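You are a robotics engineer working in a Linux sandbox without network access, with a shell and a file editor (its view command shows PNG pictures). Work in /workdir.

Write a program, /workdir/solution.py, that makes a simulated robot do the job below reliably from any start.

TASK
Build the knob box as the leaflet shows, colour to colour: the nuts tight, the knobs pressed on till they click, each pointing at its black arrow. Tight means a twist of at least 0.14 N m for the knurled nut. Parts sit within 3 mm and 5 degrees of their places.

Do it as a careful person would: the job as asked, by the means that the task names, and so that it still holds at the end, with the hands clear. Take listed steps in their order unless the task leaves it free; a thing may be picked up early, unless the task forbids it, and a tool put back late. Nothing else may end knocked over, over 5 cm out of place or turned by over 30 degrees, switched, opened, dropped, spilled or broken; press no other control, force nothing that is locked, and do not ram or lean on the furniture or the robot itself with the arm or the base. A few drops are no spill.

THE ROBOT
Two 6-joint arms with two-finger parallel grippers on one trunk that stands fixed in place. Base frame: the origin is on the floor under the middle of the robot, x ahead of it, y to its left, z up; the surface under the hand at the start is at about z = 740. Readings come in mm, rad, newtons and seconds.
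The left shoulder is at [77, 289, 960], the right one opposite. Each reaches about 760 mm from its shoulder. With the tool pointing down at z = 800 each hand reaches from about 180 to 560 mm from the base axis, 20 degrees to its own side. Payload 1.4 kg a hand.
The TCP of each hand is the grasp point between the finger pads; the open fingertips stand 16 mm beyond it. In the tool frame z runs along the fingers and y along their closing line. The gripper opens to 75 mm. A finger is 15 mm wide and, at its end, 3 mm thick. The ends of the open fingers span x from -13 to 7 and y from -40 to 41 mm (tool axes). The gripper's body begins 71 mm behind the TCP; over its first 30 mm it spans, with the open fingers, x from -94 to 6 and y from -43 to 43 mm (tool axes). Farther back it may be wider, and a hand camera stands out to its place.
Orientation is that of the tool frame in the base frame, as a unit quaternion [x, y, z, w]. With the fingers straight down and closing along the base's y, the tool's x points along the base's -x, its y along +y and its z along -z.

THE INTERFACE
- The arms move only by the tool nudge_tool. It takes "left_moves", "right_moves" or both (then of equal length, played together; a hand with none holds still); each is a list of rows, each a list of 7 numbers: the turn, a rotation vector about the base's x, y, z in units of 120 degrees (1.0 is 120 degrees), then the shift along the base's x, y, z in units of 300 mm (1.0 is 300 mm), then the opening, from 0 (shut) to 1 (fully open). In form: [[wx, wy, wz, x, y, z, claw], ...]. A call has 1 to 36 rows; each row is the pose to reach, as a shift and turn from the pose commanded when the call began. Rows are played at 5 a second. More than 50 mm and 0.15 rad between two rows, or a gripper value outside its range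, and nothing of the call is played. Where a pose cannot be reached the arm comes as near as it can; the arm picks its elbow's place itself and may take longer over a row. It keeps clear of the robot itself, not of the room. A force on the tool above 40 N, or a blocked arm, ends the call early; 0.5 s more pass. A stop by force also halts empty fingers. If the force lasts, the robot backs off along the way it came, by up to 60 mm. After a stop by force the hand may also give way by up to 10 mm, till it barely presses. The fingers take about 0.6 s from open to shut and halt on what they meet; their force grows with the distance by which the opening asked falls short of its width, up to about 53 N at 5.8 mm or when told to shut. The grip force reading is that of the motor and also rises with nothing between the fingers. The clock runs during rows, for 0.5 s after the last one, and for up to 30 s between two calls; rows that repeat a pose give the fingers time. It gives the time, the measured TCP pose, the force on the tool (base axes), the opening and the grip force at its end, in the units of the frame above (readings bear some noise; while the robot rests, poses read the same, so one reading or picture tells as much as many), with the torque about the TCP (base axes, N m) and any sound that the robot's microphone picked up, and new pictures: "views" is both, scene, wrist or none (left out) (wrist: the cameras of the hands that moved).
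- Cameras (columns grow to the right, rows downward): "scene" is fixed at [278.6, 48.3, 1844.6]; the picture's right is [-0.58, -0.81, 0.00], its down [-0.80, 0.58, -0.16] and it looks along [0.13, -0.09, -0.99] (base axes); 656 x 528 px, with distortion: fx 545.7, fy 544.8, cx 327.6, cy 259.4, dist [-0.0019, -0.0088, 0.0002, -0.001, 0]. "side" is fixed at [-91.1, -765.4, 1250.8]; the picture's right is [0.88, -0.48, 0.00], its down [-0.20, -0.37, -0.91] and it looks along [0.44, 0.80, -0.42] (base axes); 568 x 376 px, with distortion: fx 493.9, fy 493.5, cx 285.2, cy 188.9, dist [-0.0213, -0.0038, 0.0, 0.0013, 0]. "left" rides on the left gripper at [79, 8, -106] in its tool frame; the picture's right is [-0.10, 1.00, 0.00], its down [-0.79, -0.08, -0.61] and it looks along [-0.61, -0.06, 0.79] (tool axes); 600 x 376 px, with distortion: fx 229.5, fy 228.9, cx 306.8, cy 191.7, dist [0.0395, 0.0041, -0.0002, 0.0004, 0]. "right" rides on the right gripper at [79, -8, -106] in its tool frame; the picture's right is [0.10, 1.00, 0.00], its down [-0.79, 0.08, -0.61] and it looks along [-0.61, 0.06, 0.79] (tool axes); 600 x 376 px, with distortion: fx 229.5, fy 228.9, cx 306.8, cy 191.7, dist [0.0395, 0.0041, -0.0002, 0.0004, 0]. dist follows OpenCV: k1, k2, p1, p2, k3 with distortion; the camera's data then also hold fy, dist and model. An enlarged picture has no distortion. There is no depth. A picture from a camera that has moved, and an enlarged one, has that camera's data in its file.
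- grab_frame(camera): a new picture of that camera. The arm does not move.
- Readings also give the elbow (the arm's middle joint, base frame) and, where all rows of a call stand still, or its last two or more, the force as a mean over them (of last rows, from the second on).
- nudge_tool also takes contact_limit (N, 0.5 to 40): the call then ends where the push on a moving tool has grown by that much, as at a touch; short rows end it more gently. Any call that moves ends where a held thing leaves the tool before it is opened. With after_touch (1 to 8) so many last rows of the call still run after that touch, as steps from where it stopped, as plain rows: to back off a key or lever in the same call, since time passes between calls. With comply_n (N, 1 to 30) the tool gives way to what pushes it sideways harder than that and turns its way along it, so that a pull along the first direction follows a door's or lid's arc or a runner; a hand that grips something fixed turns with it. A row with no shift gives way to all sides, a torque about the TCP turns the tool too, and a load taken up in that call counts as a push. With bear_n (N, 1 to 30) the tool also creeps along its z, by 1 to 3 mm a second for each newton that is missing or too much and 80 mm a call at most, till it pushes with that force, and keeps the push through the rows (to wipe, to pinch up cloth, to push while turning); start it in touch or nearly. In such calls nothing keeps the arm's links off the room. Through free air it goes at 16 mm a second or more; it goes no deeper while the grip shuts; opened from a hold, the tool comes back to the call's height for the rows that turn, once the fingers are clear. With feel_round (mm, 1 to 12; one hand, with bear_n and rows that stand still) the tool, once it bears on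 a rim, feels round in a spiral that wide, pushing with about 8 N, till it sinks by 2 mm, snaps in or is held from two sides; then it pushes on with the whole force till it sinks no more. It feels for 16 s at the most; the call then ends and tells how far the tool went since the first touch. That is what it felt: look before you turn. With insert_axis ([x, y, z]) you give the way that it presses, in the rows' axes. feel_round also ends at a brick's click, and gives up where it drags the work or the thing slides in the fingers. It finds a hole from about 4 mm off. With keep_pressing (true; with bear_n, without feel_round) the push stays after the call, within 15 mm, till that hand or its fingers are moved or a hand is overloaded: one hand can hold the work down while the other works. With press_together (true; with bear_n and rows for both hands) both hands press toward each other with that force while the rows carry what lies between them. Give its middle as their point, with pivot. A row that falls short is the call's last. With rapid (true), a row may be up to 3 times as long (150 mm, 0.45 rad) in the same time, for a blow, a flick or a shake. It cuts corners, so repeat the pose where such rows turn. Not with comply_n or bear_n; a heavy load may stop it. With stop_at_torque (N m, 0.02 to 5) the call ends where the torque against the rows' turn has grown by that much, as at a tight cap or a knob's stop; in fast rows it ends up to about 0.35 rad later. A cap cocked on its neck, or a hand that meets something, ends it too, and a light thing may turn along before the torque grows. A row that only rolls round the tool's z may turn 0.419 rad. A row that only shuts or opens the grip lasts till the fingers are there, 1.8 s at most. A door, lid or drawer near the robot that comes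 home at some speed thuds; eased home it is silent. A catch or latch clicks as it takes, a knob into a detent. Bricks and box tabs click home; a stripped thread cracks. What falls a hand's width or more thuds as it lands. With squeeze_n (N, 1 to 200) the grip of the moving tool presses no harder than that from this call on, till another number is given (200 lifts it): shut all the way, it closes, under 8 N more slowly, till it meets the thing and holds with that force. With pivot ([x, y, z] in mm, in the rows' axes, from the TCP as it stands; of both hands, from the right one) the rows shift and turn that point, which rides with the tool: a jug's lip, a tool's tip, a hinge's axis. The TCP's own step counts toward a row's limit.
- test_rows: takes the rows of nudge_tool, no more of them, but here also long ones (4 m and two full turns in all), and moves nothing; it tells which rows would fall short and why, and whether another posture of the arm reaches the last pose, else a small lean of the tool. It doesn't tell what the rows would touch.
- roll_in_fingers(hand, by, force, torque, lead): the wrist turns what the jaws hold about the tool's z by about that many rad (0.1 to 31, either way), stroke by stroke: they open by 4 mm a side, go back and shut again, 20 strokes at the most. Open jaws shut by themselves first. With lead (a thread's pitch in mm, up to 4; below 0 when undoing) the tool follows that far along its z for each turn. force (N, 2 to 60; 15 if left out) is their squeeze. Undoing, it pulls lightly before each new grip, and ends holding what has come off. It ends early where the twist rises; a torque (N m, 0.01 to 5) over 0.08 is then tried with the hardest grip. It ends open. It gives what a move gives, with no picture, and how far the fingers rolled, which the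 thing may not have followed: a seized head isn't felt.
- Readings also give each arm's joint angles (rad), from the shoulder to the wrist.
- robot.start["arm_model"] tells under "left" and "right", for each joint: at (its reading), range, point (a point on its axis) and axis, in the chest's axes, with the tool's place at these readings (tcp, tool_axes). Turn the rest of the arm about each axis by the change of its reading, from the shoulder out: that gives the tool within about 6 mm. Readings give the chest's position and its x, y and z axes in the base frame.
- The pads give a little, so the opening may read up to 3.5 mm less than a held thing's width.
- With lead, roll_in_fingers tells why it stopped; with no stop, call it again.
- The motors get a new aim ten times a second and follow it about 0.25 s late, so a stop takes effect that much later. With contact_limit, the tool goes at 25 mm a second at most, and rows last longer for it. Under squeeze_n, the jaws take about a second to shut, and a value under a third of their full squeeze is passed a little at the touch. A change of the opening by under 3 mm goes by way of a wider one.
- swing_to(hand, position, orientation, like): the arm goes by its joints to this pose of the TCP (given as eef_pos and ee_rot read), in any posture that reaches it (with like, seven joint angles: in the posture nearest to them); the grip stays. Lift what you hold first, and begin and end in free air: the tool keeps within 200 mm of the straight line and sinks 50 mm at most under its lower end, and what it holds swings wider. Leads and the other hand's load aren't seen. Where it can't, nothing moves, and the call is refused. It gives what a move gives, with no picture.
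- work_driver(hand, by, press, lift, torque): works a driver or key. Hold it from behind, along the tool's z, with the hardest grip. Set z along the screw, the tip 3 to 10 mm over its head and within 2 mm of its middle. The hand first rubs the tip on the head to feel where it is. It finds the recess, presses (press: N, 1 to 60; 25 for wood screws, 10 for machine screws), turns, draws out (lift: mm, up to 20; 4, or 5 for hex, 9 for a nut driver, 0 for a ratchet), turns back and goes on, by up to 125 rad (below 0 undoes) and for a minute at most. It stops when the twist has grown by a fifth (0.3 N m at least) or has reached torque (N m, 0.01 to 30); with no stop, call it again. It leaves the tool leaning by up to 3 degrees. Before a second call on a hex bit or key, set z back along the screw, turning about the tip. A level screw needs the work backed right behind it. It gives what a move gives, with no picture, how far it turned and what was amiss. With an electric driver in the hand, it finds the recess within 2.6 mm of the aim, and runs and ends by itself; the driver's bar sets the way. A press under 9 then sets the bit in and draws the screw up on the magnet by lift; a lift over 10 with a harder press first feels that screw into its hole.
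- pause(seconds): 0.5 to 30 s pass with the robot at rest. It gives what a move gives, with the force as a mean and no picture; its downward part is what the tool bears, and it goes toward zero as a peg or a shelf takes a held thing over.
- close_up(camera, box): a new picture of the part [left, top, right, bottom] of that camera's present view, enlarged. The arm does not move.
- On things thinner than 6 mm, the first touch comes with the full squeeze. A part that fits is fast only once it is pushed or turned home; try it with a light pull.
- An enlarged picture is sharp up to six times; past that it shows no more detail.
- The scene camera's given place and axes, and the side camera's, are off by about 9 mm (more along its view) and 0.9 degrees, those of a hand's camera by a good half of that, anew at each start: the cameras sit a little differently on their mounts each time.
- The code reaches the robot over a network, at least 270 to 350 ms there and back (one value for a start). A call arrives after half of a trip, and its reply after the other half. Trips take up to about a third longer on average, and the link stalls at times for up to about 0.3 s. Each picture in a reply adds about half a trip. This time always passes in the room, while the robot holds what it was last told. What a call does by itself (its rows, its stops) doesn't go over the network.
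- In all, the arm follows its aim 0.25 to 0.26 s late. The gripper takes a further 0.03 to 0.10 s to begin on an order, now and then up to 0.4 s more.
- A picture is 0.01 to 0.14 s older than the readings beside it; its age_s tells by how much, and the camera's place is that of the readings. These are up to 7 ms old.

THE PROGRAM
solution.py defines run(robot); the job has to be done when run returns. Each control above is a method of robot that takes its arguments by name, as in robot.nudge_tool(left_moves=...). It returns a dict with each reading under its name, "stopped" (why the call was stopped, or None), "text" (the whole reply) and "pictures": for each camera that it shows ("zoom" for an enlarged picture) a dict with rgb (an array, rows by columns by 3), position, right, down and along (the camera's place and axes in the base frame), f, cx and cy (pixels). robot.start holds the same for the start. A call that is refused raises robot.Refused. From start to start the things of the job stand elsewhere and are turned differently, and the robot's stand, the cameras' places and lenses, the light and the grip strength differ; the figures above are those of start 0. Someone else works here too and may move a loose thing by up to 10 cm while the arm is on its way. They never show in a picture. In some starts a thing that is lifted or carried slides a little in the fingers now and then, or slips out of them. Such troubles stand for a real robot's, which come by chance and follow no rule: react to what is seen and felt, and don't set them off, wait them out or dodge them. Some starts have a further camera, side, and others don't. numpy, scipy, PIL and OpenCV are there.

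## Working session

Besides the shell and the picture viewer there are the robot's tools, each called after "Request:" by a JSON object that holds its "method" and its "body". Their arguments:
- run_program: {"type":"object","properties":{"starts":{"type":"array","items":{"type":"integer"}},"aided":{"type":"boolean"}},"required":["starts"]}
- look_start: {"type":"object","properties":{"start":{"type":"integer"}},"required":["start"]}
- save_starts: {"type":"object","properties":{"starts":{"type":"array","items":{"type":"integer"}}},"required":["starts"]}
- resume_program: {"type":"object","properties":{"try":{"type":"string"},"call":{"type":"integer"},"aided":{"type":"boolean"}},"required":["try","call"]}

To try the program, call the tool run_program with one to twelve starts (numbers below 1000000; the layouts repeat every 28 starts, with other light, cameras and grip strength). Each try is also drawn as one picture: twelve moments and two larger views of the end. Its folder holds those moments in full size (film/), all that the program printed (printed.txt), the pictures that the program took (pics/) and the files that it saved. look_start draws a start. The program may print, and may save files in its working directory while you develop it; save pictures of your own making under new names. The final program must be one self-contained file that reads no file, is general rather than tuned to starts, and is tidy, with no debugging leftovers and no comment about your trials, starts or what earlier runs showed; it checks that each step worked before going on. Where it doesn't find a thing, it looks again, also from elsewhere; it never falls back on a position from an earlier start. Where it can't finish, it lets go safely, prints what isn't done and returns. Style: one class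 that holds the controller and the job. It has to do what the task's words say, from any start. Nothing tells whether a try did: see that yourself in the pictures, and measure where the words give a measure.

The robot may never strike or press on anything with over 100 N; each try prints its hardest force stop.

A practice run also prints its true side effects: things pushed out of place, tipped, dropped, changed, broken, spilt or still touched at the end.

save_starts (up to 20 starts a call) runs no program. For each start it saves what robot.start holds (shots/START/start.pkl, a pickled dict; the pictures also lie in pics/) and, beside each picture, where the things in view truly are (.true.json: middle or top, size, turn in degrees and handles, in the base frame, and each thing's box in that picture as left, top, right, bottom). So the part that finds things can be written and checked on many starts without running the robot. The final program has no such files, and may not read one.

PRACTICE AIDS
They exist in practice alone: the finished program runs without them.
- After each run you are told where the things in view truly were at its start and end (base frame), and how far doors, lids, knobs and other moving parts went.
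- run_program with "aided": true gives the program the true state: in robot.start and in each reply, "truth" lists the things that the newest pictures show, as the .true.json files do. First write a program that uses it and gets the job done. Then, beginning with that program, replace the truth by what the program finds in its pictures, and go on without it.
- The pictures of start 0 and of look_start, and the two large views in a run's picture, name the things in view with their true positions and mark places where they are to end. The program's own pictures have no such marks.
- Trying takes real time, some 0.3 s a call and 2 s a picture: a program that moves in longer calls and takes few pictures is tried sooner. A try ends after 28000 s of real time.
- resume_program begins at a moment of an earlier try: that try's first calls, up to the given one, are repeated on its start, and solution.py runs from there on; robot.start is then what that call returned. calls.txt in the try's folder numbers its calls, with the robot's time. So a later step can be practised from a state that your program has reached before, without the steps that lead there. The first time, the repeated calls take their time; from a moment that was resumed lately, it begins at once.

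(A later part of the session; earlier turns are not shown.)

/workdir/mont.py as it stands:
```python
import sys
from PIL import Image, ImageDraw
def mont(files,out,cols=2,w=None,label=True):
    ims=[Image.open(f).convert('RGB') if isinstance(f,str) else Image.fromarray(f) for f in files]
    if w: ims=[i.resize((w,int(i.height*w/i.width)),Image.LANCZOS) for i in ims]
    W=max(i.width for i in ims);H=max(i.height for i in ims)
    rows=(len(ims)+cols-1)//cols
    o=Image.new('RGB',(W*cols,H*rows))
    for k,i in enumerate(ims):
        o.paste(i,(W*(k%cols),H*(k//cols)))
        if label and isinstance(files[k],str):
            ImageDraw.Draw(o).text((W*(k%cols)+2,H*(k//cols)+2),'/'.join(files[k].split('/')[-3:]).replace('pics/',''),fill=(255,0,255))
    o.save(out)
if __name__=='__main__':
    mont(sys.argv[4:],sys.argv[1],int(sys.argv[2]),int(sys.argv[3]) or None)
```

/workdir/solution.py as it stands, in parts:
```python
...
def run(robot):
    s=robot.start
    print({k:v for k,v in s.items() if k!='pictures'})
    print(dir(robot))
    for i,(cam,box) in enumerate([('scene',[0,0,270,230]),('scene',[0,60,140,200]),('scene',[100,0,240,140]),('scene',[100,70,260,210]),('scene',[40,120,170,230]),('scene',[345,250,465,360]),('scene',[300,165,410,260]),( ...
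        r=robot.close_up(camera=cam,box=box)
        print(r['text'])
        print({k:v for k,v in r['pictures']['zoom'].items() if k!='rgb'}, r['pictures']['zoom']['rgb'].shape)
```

View /workdir/tmp/a.png

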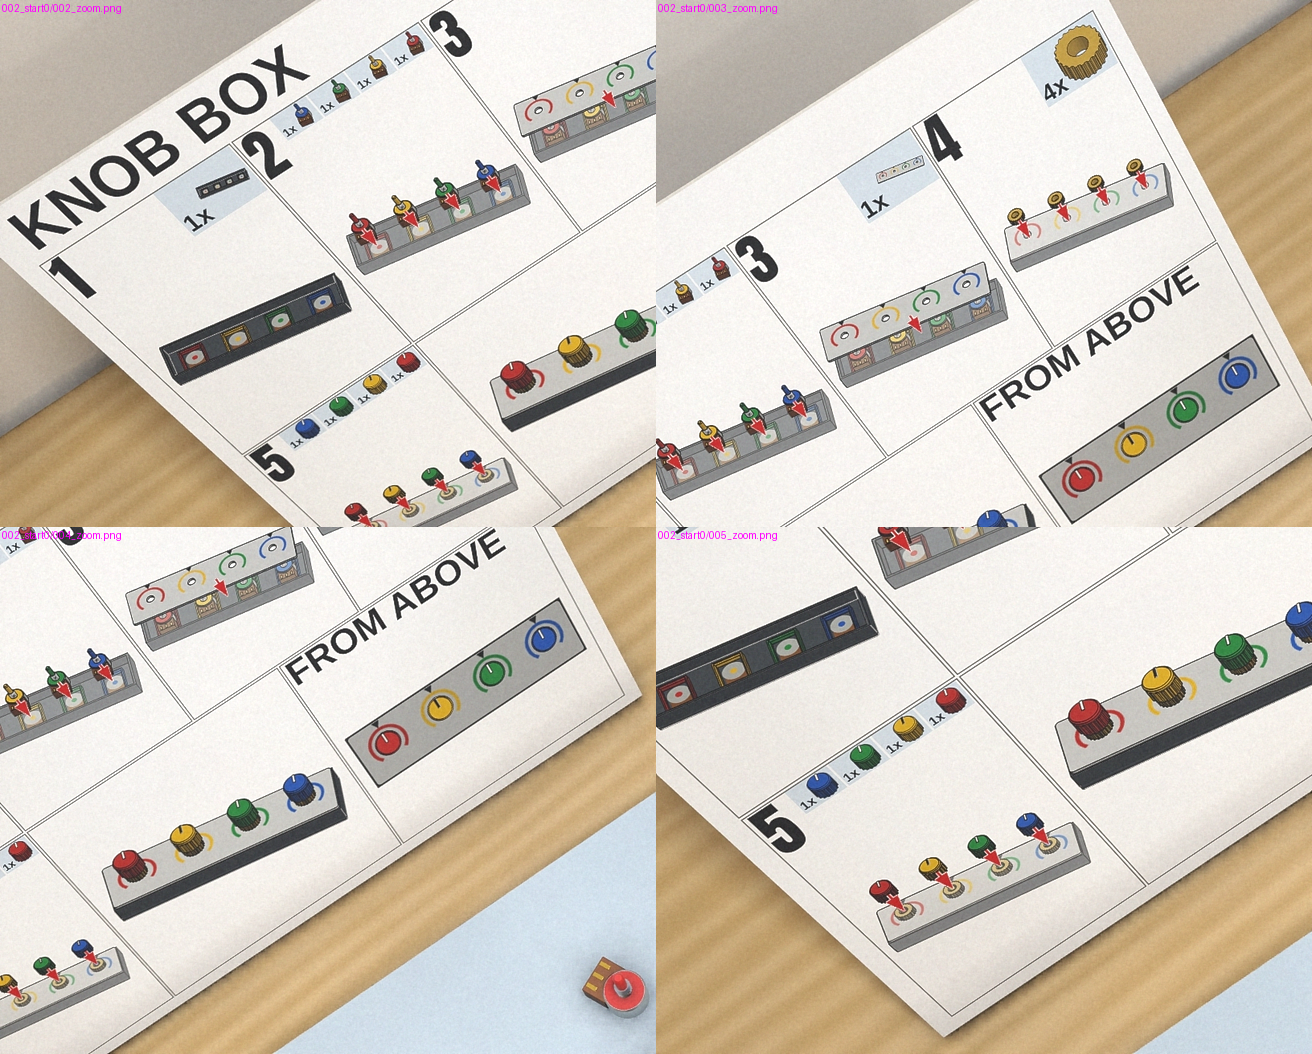

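View /workdir/tmp/b.png

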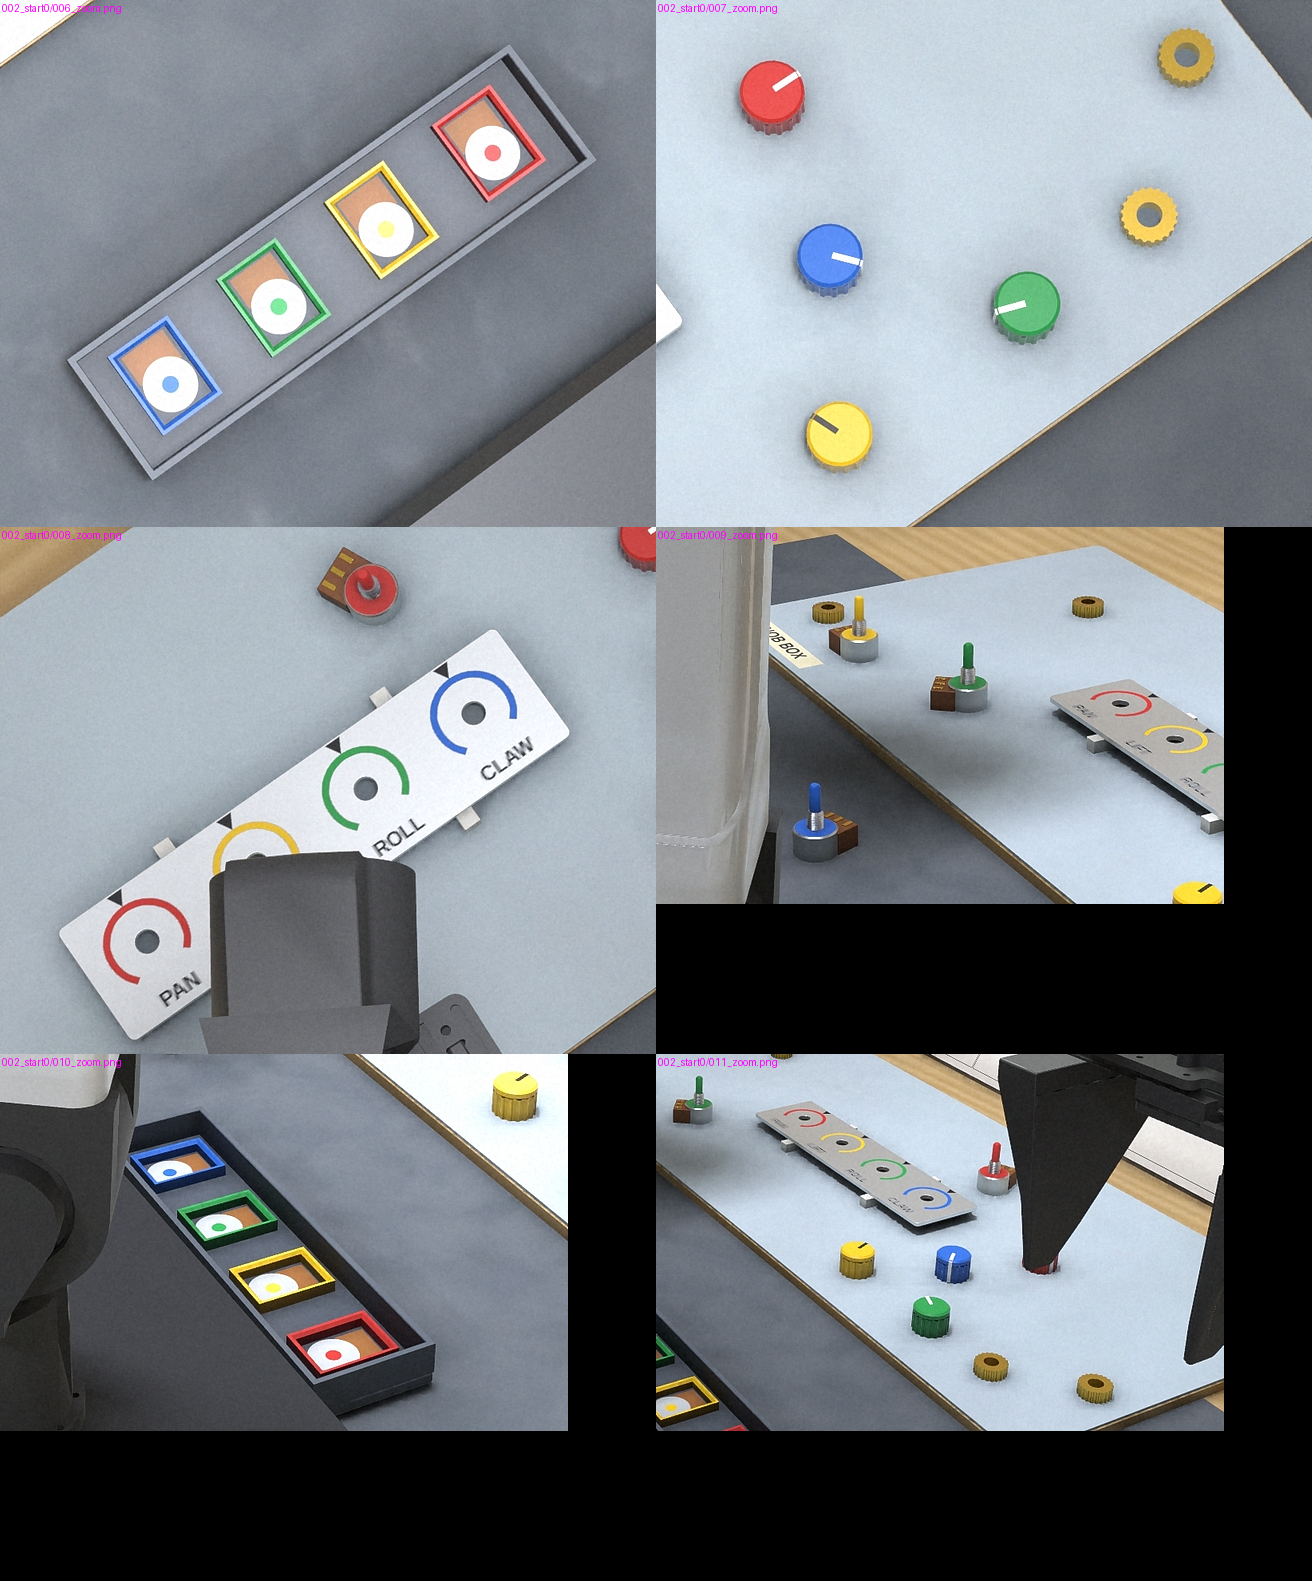

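```bash
cd /workdir; cat > tmp/lay.py <<'E'
import json,pickle,numpy as np
for s in range(20):
    st=pickle.load(open(f'shots/{s}/start.pkl','rb'))
    T={}
    import glob
    for f in glob.glob(f'shots/{s}/pics/*.true.json'):
        for t in json.load(open(f))['things']:
            T[(t['name'],tuple(t.get('centre',[0,0,0])))]=t
    p=st['pictures']['scene']
    print(s,'scene',p['position'],p['along'],p['f'],p['rgb'].shape,'side',st['pictures'].get('side',{}).get('position'),st['pictures'].get('side',{}).get('f'),'chest',st['chest position'],'L',st['left_eef_pos'],'R',st['right_eef_pos'],'f',st['pictures']['left']['f'])
    sh=lambda n:n.replace('potentiometer','P').replace('knurled nut','nut').replace('knob box ','').replace('knob project ','').replace('front ','')
    print('   ',' '.join(f"{sh(k[0])}{[int(x) for x in k[1]]}@{int(t.get('yaw',0))}".replace(' ','') for k,t in sorted(T.items())))
E
python3 tmp/lay.py; python3 mont.py tmp/a.png 4 490 shots/{1,2,3,4,5,6,7,8,9,10,11,12}/pics/000_scene.png
```

```text
0 scene [ 278.6   48.3 1844.6] [ 0.1319 -0.0948 -0.9867] 545.7 (528, 656, 3) side [ -91.1 -765.4 1250.8] 493.9 chest [0.2, 0.1, 960.1] L [315.0, 112.0, 969.6] R [262.7, -459.5, 1001.9] f 229.5
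    blueknob[502,-105,758]@129 blueP[326,101,760]@108 bluewipingcloth[525,-438,754]@0 panel[543,65,758]@-90 greenknob[445,-153,758]@-20 greenP[474,213,769]@-127 case[257,-121,752]@89 board[555,65,748]@-90 nut[447,-211,753]@-90 nut[465,375,753]@-90 nut[488,-259,753]@-144 nut[623,304,753]@-105 redknob[565,-124,758]@179 redP[619,-12,769]@114 yellowknob[446,-69,758]@-70 yellowP[454,312,769]@-178
1 scene [ 656.2  349.5 1711. ] [-0.2489 -0.2491 -0.936 ] 494.8 (528, 656, 3) side [  11.4 -627.6 1158.7] 479.3 chest [0.1, 0.1, 960.0] L [291.1, 162.4, 1025.9] R [320.0, -99.3, 970.0] f 229.5
    blueknob[503,-97,758]@-110 blueP[507,390,769]@36 bluewipingcloth[525,-438,754]@0 panel[543,65,758]@-90 greenknob[452,-195,758]@34 greenP[621,128,769]@48 case[411,58,761]@83 board[555,65,748]@-90 nut[353,-187,744]@-73 nut[418,313,753]@-170 nut[490,-265,753]@-90 nut[549,294,753]@-101 redknob[502,-143,758]@-141 redP[395,426,764]@32 yellowknob[336,-75,749]@81 yellowP[622,294,769]@-49
2 scene [ 227.2   49.3 2183.9] [ 0.1866  0.0817 -0.979 ] 718.8 (528, 656, 3) side [  671.9 -1123.7  1393.7] 493.9 chest [-0.1, -0.0, 960.0] L [325.4, 221.7, 968.1] R [292.9, -417.6, 966.3] f 229.5
    blueknob[593,-49,758]@22 blueP[656,217,769]@118 bluewipingcloth[575,-388,754]@0 panel[593,115,758]@-90 greenknob[317,-26,749]@64 greenP[328,237,760]@-156 case[402,72,756]@-165 board[605,115,748]@-90 nut[444,-154,751]@87 nut[472,395,753]@22 nut[537,336,753]@-41 nut[553,-163,753]@-90 redknob[574,-107,758]@-76 redP[393,167,760]@-124 yellowknob[516,-46,758]@171 yellowP[474,481,760]@141
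3 scene [ 281.1  325.6 1755.3] [ 0.1217 -0.3501 -0.9288] 609.2 (528, 656, 3) side [ 223.6 -786.9 1189.8] 468.6 chest [-0.1, -0.0, 960.1] L [273.5, 449.1, 965.9] R [303.9, -137.0, 968.7] f 229.5
    blueknob[503,-197,758]@-110 blueP[602,280,769]@44 panel[543,-35,758]@-90 greenknob[394,-214,753]@95 greenP[391,209,765]@110 case[342,-25,752]@-90 board[555,-35,748]@-90 nut[450,208,753]@33 nut[466,-325,753]@87 nut[519,-352,753]@59 nut[526,294,753]@37 redknob[524,-288,758]@-121 redP[642,73,769]@-60 yellowknob[313,-181,749]@-134 yellowP[593,223,769]@-163
4 scene [ 313.7  263.2 1798. ] [ 0.1218 -0.0939 -0.9881] 577.6 (528, 656, 3) side [ 362.1 -863.  1062.9] 493.9 chest [0.0, -0.1, 960.0] L [298.6, 260.2, 1000.6] R [302.1, -392.0, 963.2] f 229.5
    blueknob[544,5,758]@-163 blueP[623,249,769]@-135 bluewipingcloth[525,-338,754]@0 panel[543,165,758]@-90 greenknob[456,-95,758]@-129 greenP[385,390,763]@-25 case[450,165,761]@-90 board[555,165,748]@-90 nut[376,-208,744]@91 nut[494,448,753]@117 nut[561,-229,744]@77 nut[564,450,753]@-106 redknob[556,-79,758]@-76 redP[276,171,760]@83 yellowknob[431,-28,758]@0 yellowP[344,123,760]@-24
5 scene [ 720.  -650.9 1513.2] [-0.2794  0.6239 -0.7299] 539.5 (528, 656, 3) side [  138.2 -1155.2  1400.9] 493.9 chest [0.0, 0.1, 960.0] L [314.6, 108.5, 969.5] R [347.1, -189.7, 968.9] f 229.5
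    blueknob[590,-182,758]@161 blueP[506,145,769]@-142 bluewipingcloth[525,-538,754]@0 panel[543,-35,758]@-90 greenknob[454,-253,758]@-65 greenP[302,139,760]@-34 case[376,-81,757]@-179 board[555,-35,748]@-90 nut[447,-311,753]@-90 nut[494,338,744]@-69 nut[511,-290,753]@100 nut[591,278,753]@-137 redknob[599,-233,758]@-158 redP[392,226,765]@-76 yellowknob[445,-195,758]@-140 yellowP[611,25,769]@157
6 scene [ 771.7  -12.2 1709.7] [-0.359   0.0517 -0.9319] 535.3 (528, 656, 3) side [ 166.9 -717.1 1188.9] 493.9 chest [-0.0, 0.1, 960.0] L [316.3, 102.6, 969.8] R [293.2, -157.9, 1014.0] f 229.5
    blueknob[528,-147,758]@48 blueP[517,360,769]@143 panel[593,15,758]@-90 greenknob[374,-151,749]@147 greenP[528,-100,769]@-109 case[412,-1,756]@66 board[605,15,748]@-90 nut[422,-305,744]@144 nut[460,262,753]@-145 nut[525,270,753]@3 nut[562,-320,753]@149 redknob[541,-278,758]@-84 redP[281,209,760]@-5 yellowknob[479,-150,758]@-44 yellowP[371,173,760]@-54
7 scene [ 407.8  125.1 1784.1] [-0.0035 -0.0386 -0.9993] 635.1 (528, 656, 3) side [ 155.  -708.4 1249.3] 475.2 chest [-0.1, -0.1, 959.8] L [327.1, 218.1, 968.8] R [321.0, -93.6, 969.8] f 229.5
    blueknob[484,-82,758]@-57 blueP[610,227,769]@172 bluewipingcloth[525,-438,754]@0 panel[543,65,758]@-90 greenknob[271,-59,749]@-27 greenP[392,335,765]@-142 case[629,41,761]@-91 board[555,65,748]@-90 nut[447,-250,753]@-9 nut[460,343,753]@-90 nut[558,-185,753]@176 nut[603,321,753]@50 redknob[503,-155,758]@-55 redP[362,144,760]@132 yellowknob[332,-35,749]@-127 yellowP[471,165,769]@-45
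8 scene [ 382.1  -42.3 1849.1] [ 0.1147  0.0224 -0.9931] 545.8 (528, 656, 3) side [ 475.4 -977.5 1122.3] 493.9 chest [0.0, 0.1, 960.1] L [256.9, 88.0, 1011.1] R [245.1, -482.8, 967.0] f 229.5
    blueknob[553,-197,758]@-110 blueP[378,152,760]@-142 bluewipingcloth[575,-538,754]@0 panel[593,-35,758]@-90 greenknob[485,-246,758]@53 greenP[693,-118,769]@-42 case[413,31,757]@-17 nut[446,-321,748]@160 nut[477,265,753]@92 nut[596,-369,753]@175 nut[603,304,753]@162 redknob[593,-248,758]@-43 redP[625,128,769]@47 yellowknob[507,-152,758]@0 yellowP[439,322,763]@-52
9 scene [ 151.9 -328.8 2096.1] [ 0.1894  0.2854 -0.9395] 718.8 (528, 656, 3) side [  70.  -744.4 1209.5] 482.6 chest [-0.2, -0.1, 959.9] L [257.1, 466.3, 1001.0] R [316.4, -106.4, 969.6] f 229.5
    blueknob[559,-203,758]@-134 blueP[434,136,769]@30 panel[543,-35,758]@-90 greenknob[337,-173,749]@-85 greenP[372,297,760]@-135 case[349,-7,756]@-145 board[555,-35,748]@-90 nut[422,-282,753]@8 nut[453,294,753]@-69 nut[533,-363,753]@-43 nut[550,301,753]@-177 redknob[551,-248,758]@-84 redP[583,139,769]@-79 yellowknob[428,-140,758]@101 yellowP[634,94,769]@-34
10 scene [  -6.9  -40.1 1787.9] [ 0.4668  0.0262 -0.884 ] 718.8 (528, 656, 3) side [  15.4 -868.4 1227.2] 489.6 chest [-0.0, 0.1, 960.0] L [318.5, 90.2, 970.0] R [236.7, -490.4, 999.5] f 229.5
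    blueknob[504,-199,758]@-110 blueP[430,246,769]@93 bluewipingcloth[525,-538,754]@0 panel[543,-37,758]@-90 greenknob[449,-274,758]@6 greenP[330,142,760]@39 case[366,-58,757]@-130 board[555,-37,748]@-90 nut[233,199,744]@17 nut[447,-379,753]@-136 nut[480,258,753]@93 nut[520,-361,753]@77 redknob[577,-229,758]@-139 redP[546,371,760]@-18 yellowknob[446,-198,758]@-140 yellowP[430,134,769]@-6
11 scene [ 223.3 -266.8 1804.5] [ 0.2346  0.2816 -0.9304] 642.5 (528, 656, 3) side [ 546.9 -936.5 1099.1] 493.9 chest [-0.1, 0.0, 960.1] L [265.5, 458.2, 966.7] R [259.7, -467.4, 968.5] f 229.5
    blueknob[553,-147,758]@-110 blueP[694,137,769]@-101 bluewipingcloth[575,-488,754]@0 panel[593,15,758]@-90 greenknob[432,-224,752]@98 greenP[492,-45,769]@-88 case[405,50,756]@158 nut[352,-238,744]@-179 nut[465,302,753]@8 nut[534,-291,753]@-31 nut[625,276,753]@0 redknob[595,-172,758]@-163 redP[634,344,769]@64 yellowknob[446,-124,754]@-14 yellowP[484,378,765]@128
12 scene [ 717.6  255.4 2068.6] [-0.243  -0.115  -0.9632] 676.4 (528, 656, 3) side [ -20.6 -613.1 1074.2] 482.3 chest [-0.1, 0.1, 960.1] L [299.1, 151.1, 967.8] R [317.0, -106.5, 967.8] f 229.5
    blueknob[503,-147,758]@-110 blueP[606,67,769]@21 panel[543,15,758]@-90 greenknob[266,-110,749]@179 greenP[557,399,760]@14 case[450,15,761]@-90 board[555,15,748]@-90 nut[329,225,744]@64 nut[413,-230,753]@-102 nut[501,424,744]@161 nut[549,-250,753]@-104 redknob[557,-183,758]@115 redP[343,132,760]@156 yellowknob[367,-137,749]@-93 yellowP[641,-45,769]@140
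13 scene [ 286.7 -303.7 1757.8] [ 0.1834  0.3345 -0.9244] 613.9 (528, 656, 3) side [ 522.5 -875.5 1228.4] 491.6 chest [-0.2, 0.2, 960.2] L [305.8, 131.0, 969.3] R [269.3, -452.7, 967.4] f 229.5
    blueknob[553,-147,758]@-110 blueP[529,345,769]@-40 bluewipingcloth[575,-488,754]@0 panel[593,15,758]@-90 greenknob[486,-247,758]@-110 greenP[626,234,769]@45 case[379,52,752]@96 board[605,15,748]@-90 nut[419,-292,744]@178 nut[451,267,750]@-158 nut[565,295,753]@-90 nut[625,-311,753]@-32 redknob[584,-237,758]@-99 redP[503,-16,769]@-89 yellowknob[502,-152,758]@175 yellowP[686,71,769]@68
14 scene [  15.3  147.2 2164.8] [ 0.2909 -0.0716 -0.9541] 718.8 (528, 656, 3) side [ 554.5 -771.3 1307.8] 493.9 chest [0.2, -0.0, 959.9] L [312.7, 239.0, 1007.4] R [302.6, -393.9, 965.7] f 229.5
    blueknob[503,3,758]@-110 blueP[334,166,760]@-87 bluewipingcloth[525,-338,754]@0 panel[543,165,758]@-90 greenknob[476,-41,758]@76 greenP[549,356,769]@25 case[641,144,761]@100 board[555,165,748]@-90 nut[415,416,753]@-12 nut[425,561,744]@-43 nut[437,-95,753]@-55 nut[536,-126,753]@-48 redknob[554,-13,758]@55 redP[537,479,769]@-131 yellowknob[332,59,749]@-161 yellowP[298,247,760]@35
15 scene [ 807.5 -124.6 2093.6] [-0.2753  0.1733 -0.9456] 718.8 (528, 656, 3) side [ 263.1 -800.6 1192.6] 486.7 chest [0.1, -0.2, 960.1] L [299.2, 152.0, 1030.3] R [317.6, -99.5, 968.8] f 229.5
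    blueknob[599,-182,758]@-129 blueP[686,114,769]@85 panel[593,15,758]@-90 greenknob[367,-193,749]@-167 greenP[305,124,760]@-104 case[500,15,761]@-90 board[605,15,748]@-90 nut[444,349,750]@-83 nut[471,-283,753]@-107 nut[531,352,753]@7 nut[567,-303,753]@96 redknob[542,-258,758]@174 redP[503,206,769]@-15 yellowknob[386,-105,749]@2 yellowP[609,255,769]@-51
16 scene [ 146.5  123.7 2162.3] [ 0.2025 -0.1198 -0.9719] 718.8 (528, 656, 3) side [ 681.7 -893.5 1225.2] 493.9 chest [-0.0, -0.1, 960.1] L [348.1, 184.3, 969.6] R [277.8, -441.9, 966.9] f 229.5
    blueknob[553,-147,758]@-110 blueP[584,348,769]@-93 bluewipingcloth[575,-488,754]@0 panel[593,15,758]@-90 greenknob[464,-191,758]@3 greenP[395,178,760]@-13 case[414,36,757]@49 board[605,15,748]@-90 nut[448,371,748]@-95 nut[538,-280,753]@19 nut[597,-233,753]@-46 nut[604,305,753]@73 redknob[553,-205,758]@-55 redP[663,-10,769]@78 yellowknob[392,-118,749]@64 yellowP[477,316,769]@-156
17 scene [ 248.8 -157.3 1804.1] [ 0.1794  0.2593 -0.949 ] 620.8 (528, 656, 3) side [ 569.  -917.8 1156.8] 493.9 chest [0.1, 0.1, 960.1] L [292.6, 159.7, 1031.2] R [270.9, -455.8, 967.1] f 229.5
    blueknob[594,-138,758]@-179 blueP[463,231,769]@-32 bluewipingcloth[575,-488,754]@0 panel[593,15,758]@-90 greenknob[467,-209,758]@128 greenP[366,199,760]@-170 case[415,56,757]@-49 board[605,15,748]@-90 nut[375,269,744]@-176 nut[445,-265,748]@94 nut[530,305,753]@-179 nut[598,-311,753]@149 redknob[616,-209,758]@77 redP[662,295,769]@76 yellowknob[472,-156,758]@-20 yellowP[607,347,769]@159
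18 scene [ 223.8  288.2 1742.2] [ 0.2407 -0.2765 -0.9304] 602.6 (528, 656, 3) side [  608.  -1120.2  1415.1] 493.9 chest [0.0, 0.0, 959.9] L [320.0, 232.6, 1011.7] R [290.6, -417.3, 965.2] f 229.5
    blueknob[527,-109,758]@-180 blueP[512,412,769]@-122 bluewipingcloth[525,-438,754]@0 panel[543,65,758]@-90 greenknob[346,-67,749]@-23 greenP[408,312,769]@-57 case[386,98,758]@69 board[555,65,748]@-90 nut[413,-207,753]@-11 nut[460,343,753]@-90 nut[489,-258,753]@114 nut[608,298,753]@-110 redknob[503,-155,758]@-55 redP[438,406,769]@72 yellowknob[412,-59,758]@-113 yellowP[604,252,769]@-150
19 scene [ 592.5 -123.8 2165.1] [-0.0633  0.1676 -0.9838] 718.8 (528, 656, 3) side [-845.9 -949.8 1293.5] 493.9 chest [0.1, -0.1, 960.0] L [318.5, 233.5, 1012.9] R [291.5, -413.1, 967.0] f 229.5
    blueknob[583,-115,758]@-81 blueP[287,247,760]@178 bluewipingcloth[525,-438,754]@0 panel[543,65,758]@-90 greenknob[416,-161,758]@60 greenP[561,367,769]@144 case[356,81,756]@114 board[555,65,748]@-90 nut[399,-219,749]@10 nut[460,343,753]@-90 nut[533,-237,753]@5 nut[610,300,753]@-106 redknob[542,-176,758]@-143 redP[638,169,769]@41 yellowknob[464,-23,758]@168 yellowP[410,446,760]@148
```

View /workdir/tmp/a.png

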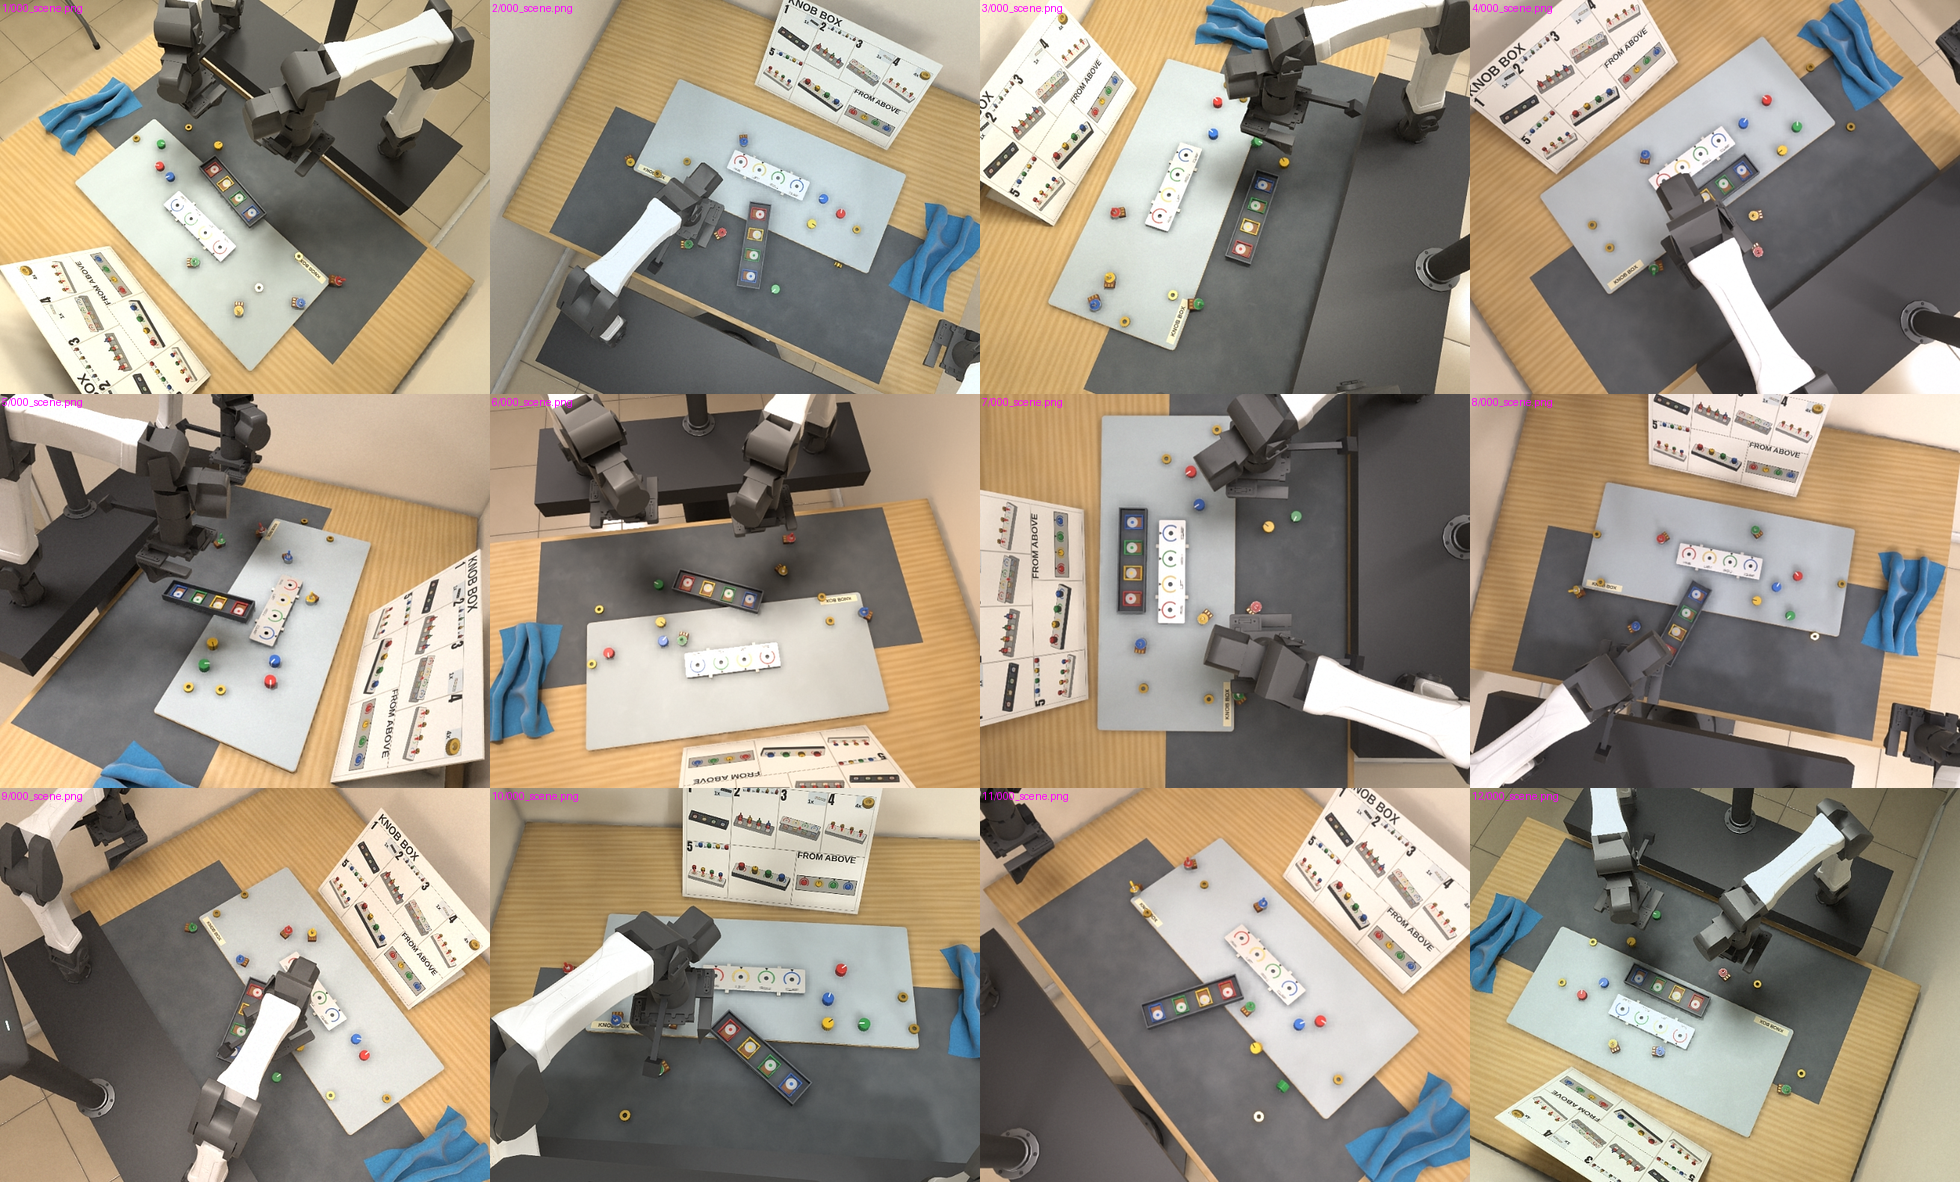

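```bash
cd /workdir; cat > tmp/lay2.py <<'E'
import json,pickle,numpy as np,glob
for s in range(20):
    T={}
    for f in glob.glob(f'shots/{s}/pics/*.true.json'):
        for t in json.load(open(f))['things']:
            T[(t['name'],tuple(t.get('centre',[0,0,0])))]=t
    for k,t in T.items():
        if t.get('tilt',0)!=0: print(s,{a:b for a,b in t.items() if a!='box'})
E
python3 tmp/lay2.py
```

```text
1 {'name': 'red potentiometer', 'centre': [395.0, 426.0, 764.0], 'size': [24.0, 33.0, 40.0], 'yaw': 32.0, 'tilt': 23, 'foot_top_z': [739.0, 790.0]}
2 {'name': 'knob box case', 'centre': [402.0, 72.0, 756.0], 'size': [228.0, 60.0, 23.0], 'yaw': -165.0, 'tilt': 3, 'foot_top_z': [740.0, 773.0]}
2 {'name': 'knurled nut', 'centre': [444.0, -154.0, 751.0], 'size': [21.0, 21.0, 8.0], 'yaw': 87.0, 'tilt': 90, 'foot_top_z': [736.0, 765.0]}
3 {'name': 'green potentiometer', 'centre': [391.0, 209.0, 765.0], 'size': [24.0, 33.0, 40.0], 'yaw': 110.0, 'tilt': 26, 'foot_top_z': [738.0, 791.0]}
3 {'name': 'green knob', 'centre': [394.0, -214.0, 753.0], 'size': [24.0, 24.0, 18.0], 'yaw': 95.0, 'tilt': 27, 'foot_top_z': [739.0, 767.0]}
4 {'name': 'green potentiometer', 'centre': [385.0, 390.0, 763.0], 'size': [24.0, 33.0, 40.0], 'yaw': -25.0, 'tilt': 33, 'foot_top_z': [739.0, 786.0]}
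5 {'name': 'knob box case', 'centre': [376.0, -81.0, 757.0], 'size': [228.0, 60.0, 23.0], 'yaw': -179.0, 'tilt': 3, 'foot_top_z': [739.0, 775.0]}
5 {'name': 'red potentiometer', 'centre': [392.0, 226.0, 765.0], 'size': [24.0, 33.0, 40.0], 'yaw': -76.0, 'tilt': 22, 'foot_top_z': [740.0, 791.0]}
6 {'name': 'knob box case', 'centre': [412.0, -1.0, 756.0], 'size': [228.0, 60.0, 23.0], 'yaw': 66.0, 'tilt': 3, 'foot_top_z': [739.0, 773.0]}
7 {'name': 'green potentiometer', 'centre': [392.0, 335.0, 765.0], 'size': [24.0, 33.0, 40.0], 'yaw': -142.0, 'tilt': 22, 'foot_top_z': [739.0, 791.0]}
8 {'name': 'knob box case', 'centre': [413.0, 31.0, 757.0], 'size': [228.0, 60.0, 23.0], 'yaw': -17.0, 'tilt': 3, 'foot_top_z': [739.0, 774.0]}
8 {'name': 'yellow potentiometer', 'centre': [439.0, 322.0, 763.0], 'size': [24.0, 33.0, 40.0], 'yaw': -52.0, 'tilt': 32, 'foot_top_z': [739.0, 786.0]}
8 {'name': 'knurled nut', 'centre': [446.0, -321.0, 748.0], 'size': [21.0, 21.0, 8.0], 'yaw': 160.0, 'tilt': 29, 'foot_top_z': [739.0, 758.0]}
9 {'name': 'knob box case', 'centre': [349.0, -7.0, 756.0], 'size': [228.0, 60.0, 23.0], 'yaw': -145.0, 'tilt': 3, 'foot_top_z': [740.0, 773.0]}
10 {'name': 'knob box case', 'centre': [366.0, -58.0, 757.0], 'size': [228.0, 60.0, 23.0], 'yaw': -130.0, 'tilt': 3, 'foot_top_z': [739.0, 774.0]}
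11 {'name': 'knob box case', 'centre': [405.0, 50.0, 756.0], 'size': [228.0, 60.0, 23.0], 'yaw': 158.0, 'tilt': 3, 'foot_top_z': [740.0, 773.0]}
11 {'name': 'yellow potentiometer', 'centre': [484.0, 378.0, 765.0], 'size': [24.0, 33.0, 40.0], 'yaw': 128.0, 'tilt': 21, 'foot_top_z': [739.0, 791.0]}
11 {'name': 'yellow knob', 'centre': [446.0, -124.0, 754.0], 'size': [24.0, 24.0, 18.0], 'yaw': -14.0, 'tilt': 33, 'foot_top_z': [739.0, 769.0]}
11 {'name': 'green knob', 'centre': [432.0, -224.0, 752.0], 'size': [24.0, 24.0, 18.0], 'yaw': 98.0, 'tilt': 90, 'foot_top_z': [738.0, 766.0]}
13 {'name': 'knurled nut', 'centre': [451.0, 267.0, 750.0], 'size': [21.0, 21.0, 8.0], 'yaw': -158.0, 'tilt': 49, 'foot_top_z': [738.0, 763.0]}
15 {'name': 'knurled nut', 'centre': [444.0, 349.0, 750.0], 'size': [21.0, 21.0, 8.0], 'yaw': -83.0, 'tilt': 90, 'foot_top_z': [735.0, 765.0]}
16 {'name': 'knob box case', 'centre': [414.0, 36.0, 757.0], 'size': [228.0, 60.0, 23.0], 'yaw': 49.0, 'tilt': 3, 'foot_top_z': [739.0, 774.0]}
16 {'name': 'knurled nut', 'centre': [448.0, 371.0, 748.0], 'size': [21.0, 21.0, 8.0], 'yaw': -95.0, 'tilt': 28, 'foot_top_z': [738.0, 759.0]}
17 {'name': 'knob box case', 'centre': [415.0, 56.0, 757.0], 'size': [228.0, 60.0, 23.0], 'yaw': -49.0, 'tilt': 3, 'foot_top_z': [739.0, 774.0]}
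17 {'name': 'knurled nut', 'centre': [445.0, -265.0, 748.0], 'size': [21.0, 21.0, 8.0], 'yaw': 94.0, 'tilt': 28, 'foot_top_z': [740.0, 757.0]}
18 {'name': 'knob box case', 'centre': [386.0, 98.0, 758.0], 'size': [228.0, 60.0, 23.0], 'yaw': 69.0, 'tilt': 5, 'foot_top_z': [739.0, 776.0]}
19 {'name': 'knob box case', 'centre': [356.0, 81.0, 756.0], 'size': [228.0, 60.0, 23.0], 'yaw': 114.0, 'tilt': 3, 'foot_top_z': [739.0, 773.0]}
19 {'name': 'knurled nut', 'centre': [399.0, -219.0, 749.0], 'size': [21.0, 21.0, 8.0], 'yaw': 10.0, 'tilt': 37, 'foot_top_z': [739.0, 760.0]}
```

View /workdir/runs/002_start0/film.png

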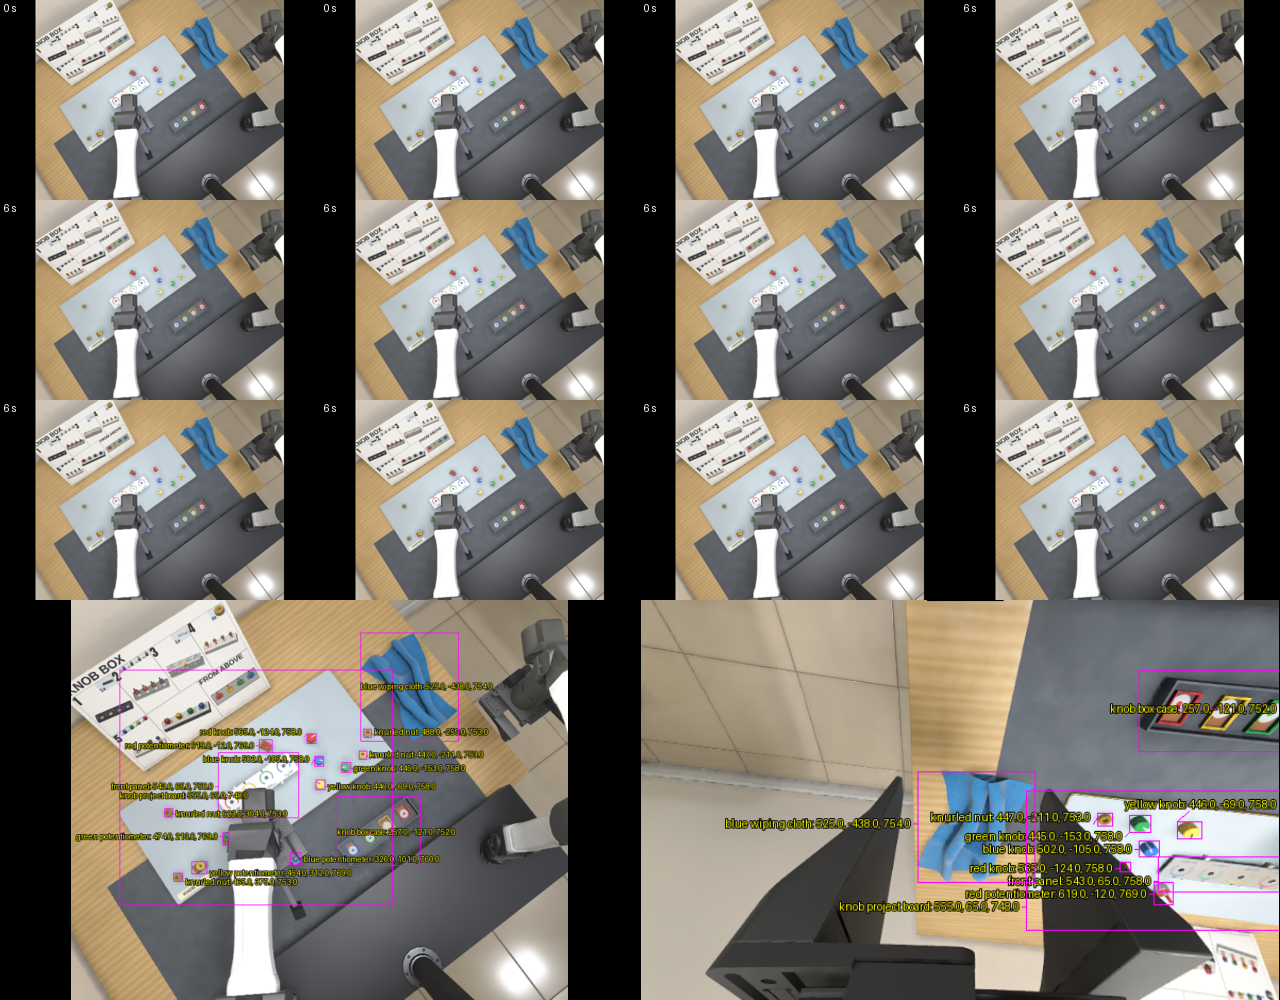

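```bash
cd /workdir; cat > solution.py <<'E'
import numpy as np, time, os
from scipy.spatial.transform import Rotation as Ro
def down(yaw): return Ro.from_euler('z',yaw,degrees=True)*Ro.from_quat([0,1,0,0])
class A:
    def __init__(s,robot): s.r=robot; s.last=robot.start; s.claw={'left':1,'right':1}
    def pose(s,h): return np.array(s.last[h+'_eef_pos']),Ro.from_quat(s.last[h+'_ee_rot'])
    def rel(s,h,d,w=(0,0,0),claw=None,n=None,hold=0,**k):
        d=np.array(d,float);w=np.array(w,float)
        if claw is not None: s.claw[h]=claw
        n=n or int(max(np.linalg.norm(d)/40,np.linalg.norm(w)/.13))+1
        rows=[[*(w*(i+1)/n/np.radians(120)),*(d*(i+1)/n/300),s.claw[h]] for i in range(n)]
        rows+=[rows[-1]]*hold
        s.last=s.r.nudge_tool(**{h+'_moves':[[float(x) for x in r] for r in rows]},**k)
        return s.last
    def go(s,h,p,R,**k):
        p0,R0=s.pose(h)
        s.rel(h,np.array(p)-p0,(R*R0.inv()).as_rotvec(),**k)
        p1,R1=s.pose(h)
        print('go',p,'err',np.round(p1-p,1),np.round(np.degrees((R1*R.inv()).as_rotvec()),2),s.last[h+'_ft_force'],s.last[h+'_ft_torque'],s.last['stopped'])
def run(robot):
    a=A(robot);h='left'
    t=time.time()
    a.go(h,[326,101,810],down(0));print(a.last['text']); print(a.last.keys())
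    a.go(h,[326,101,810],down(0));a.go(h,[326,101,810],down(0))
    print('time',time.time()-t);t=time.time()
    r=robot.grab_frame(camera=h);print(r['text'],r.keys())
    print('time',time.time()-t);t=time.time()
    robot.close_up(camera=h,box=[200,60,440,210])
    print('time',time.time()-t);t=time.time()
    for ax in range(3):
        for st in [1]*8+[-1]*8:
            d=np.zeros(3);d[ax]=st
            p0,R0=a.pose(h);a.rel(h,d);p1,R1=a.pose(h)
            print(d,np.round(p1-p0,1),np.round(np.degrees((R1*R0.inv()).as_rotvec()),2),a.last[h+'_ft_force'],a.last[h+'_joint angles'])
    print('time',time.time()-t);t=time.time()
    for c in [.5,.32,0]:
        a.rel(h,[0,0,0],claw=c);print(a.last[h+'_width'],a.last[h+'_grip_force'])
        robot.grab_frame(camera=h)
    robot.close_up(camera=h,box=[240,120,400,220])
    print(robot.test_rows(left_moves=[[0,0,0,1,0,0,1],[0,0,0,1.3,0,0,1],[0,0,1.4,0,0,0,1]]))
    print(robot.roll_in_fingers(hand=h,by=4,lead=.75,torque=.2)['text'])
E
```

```text
(no output)
```

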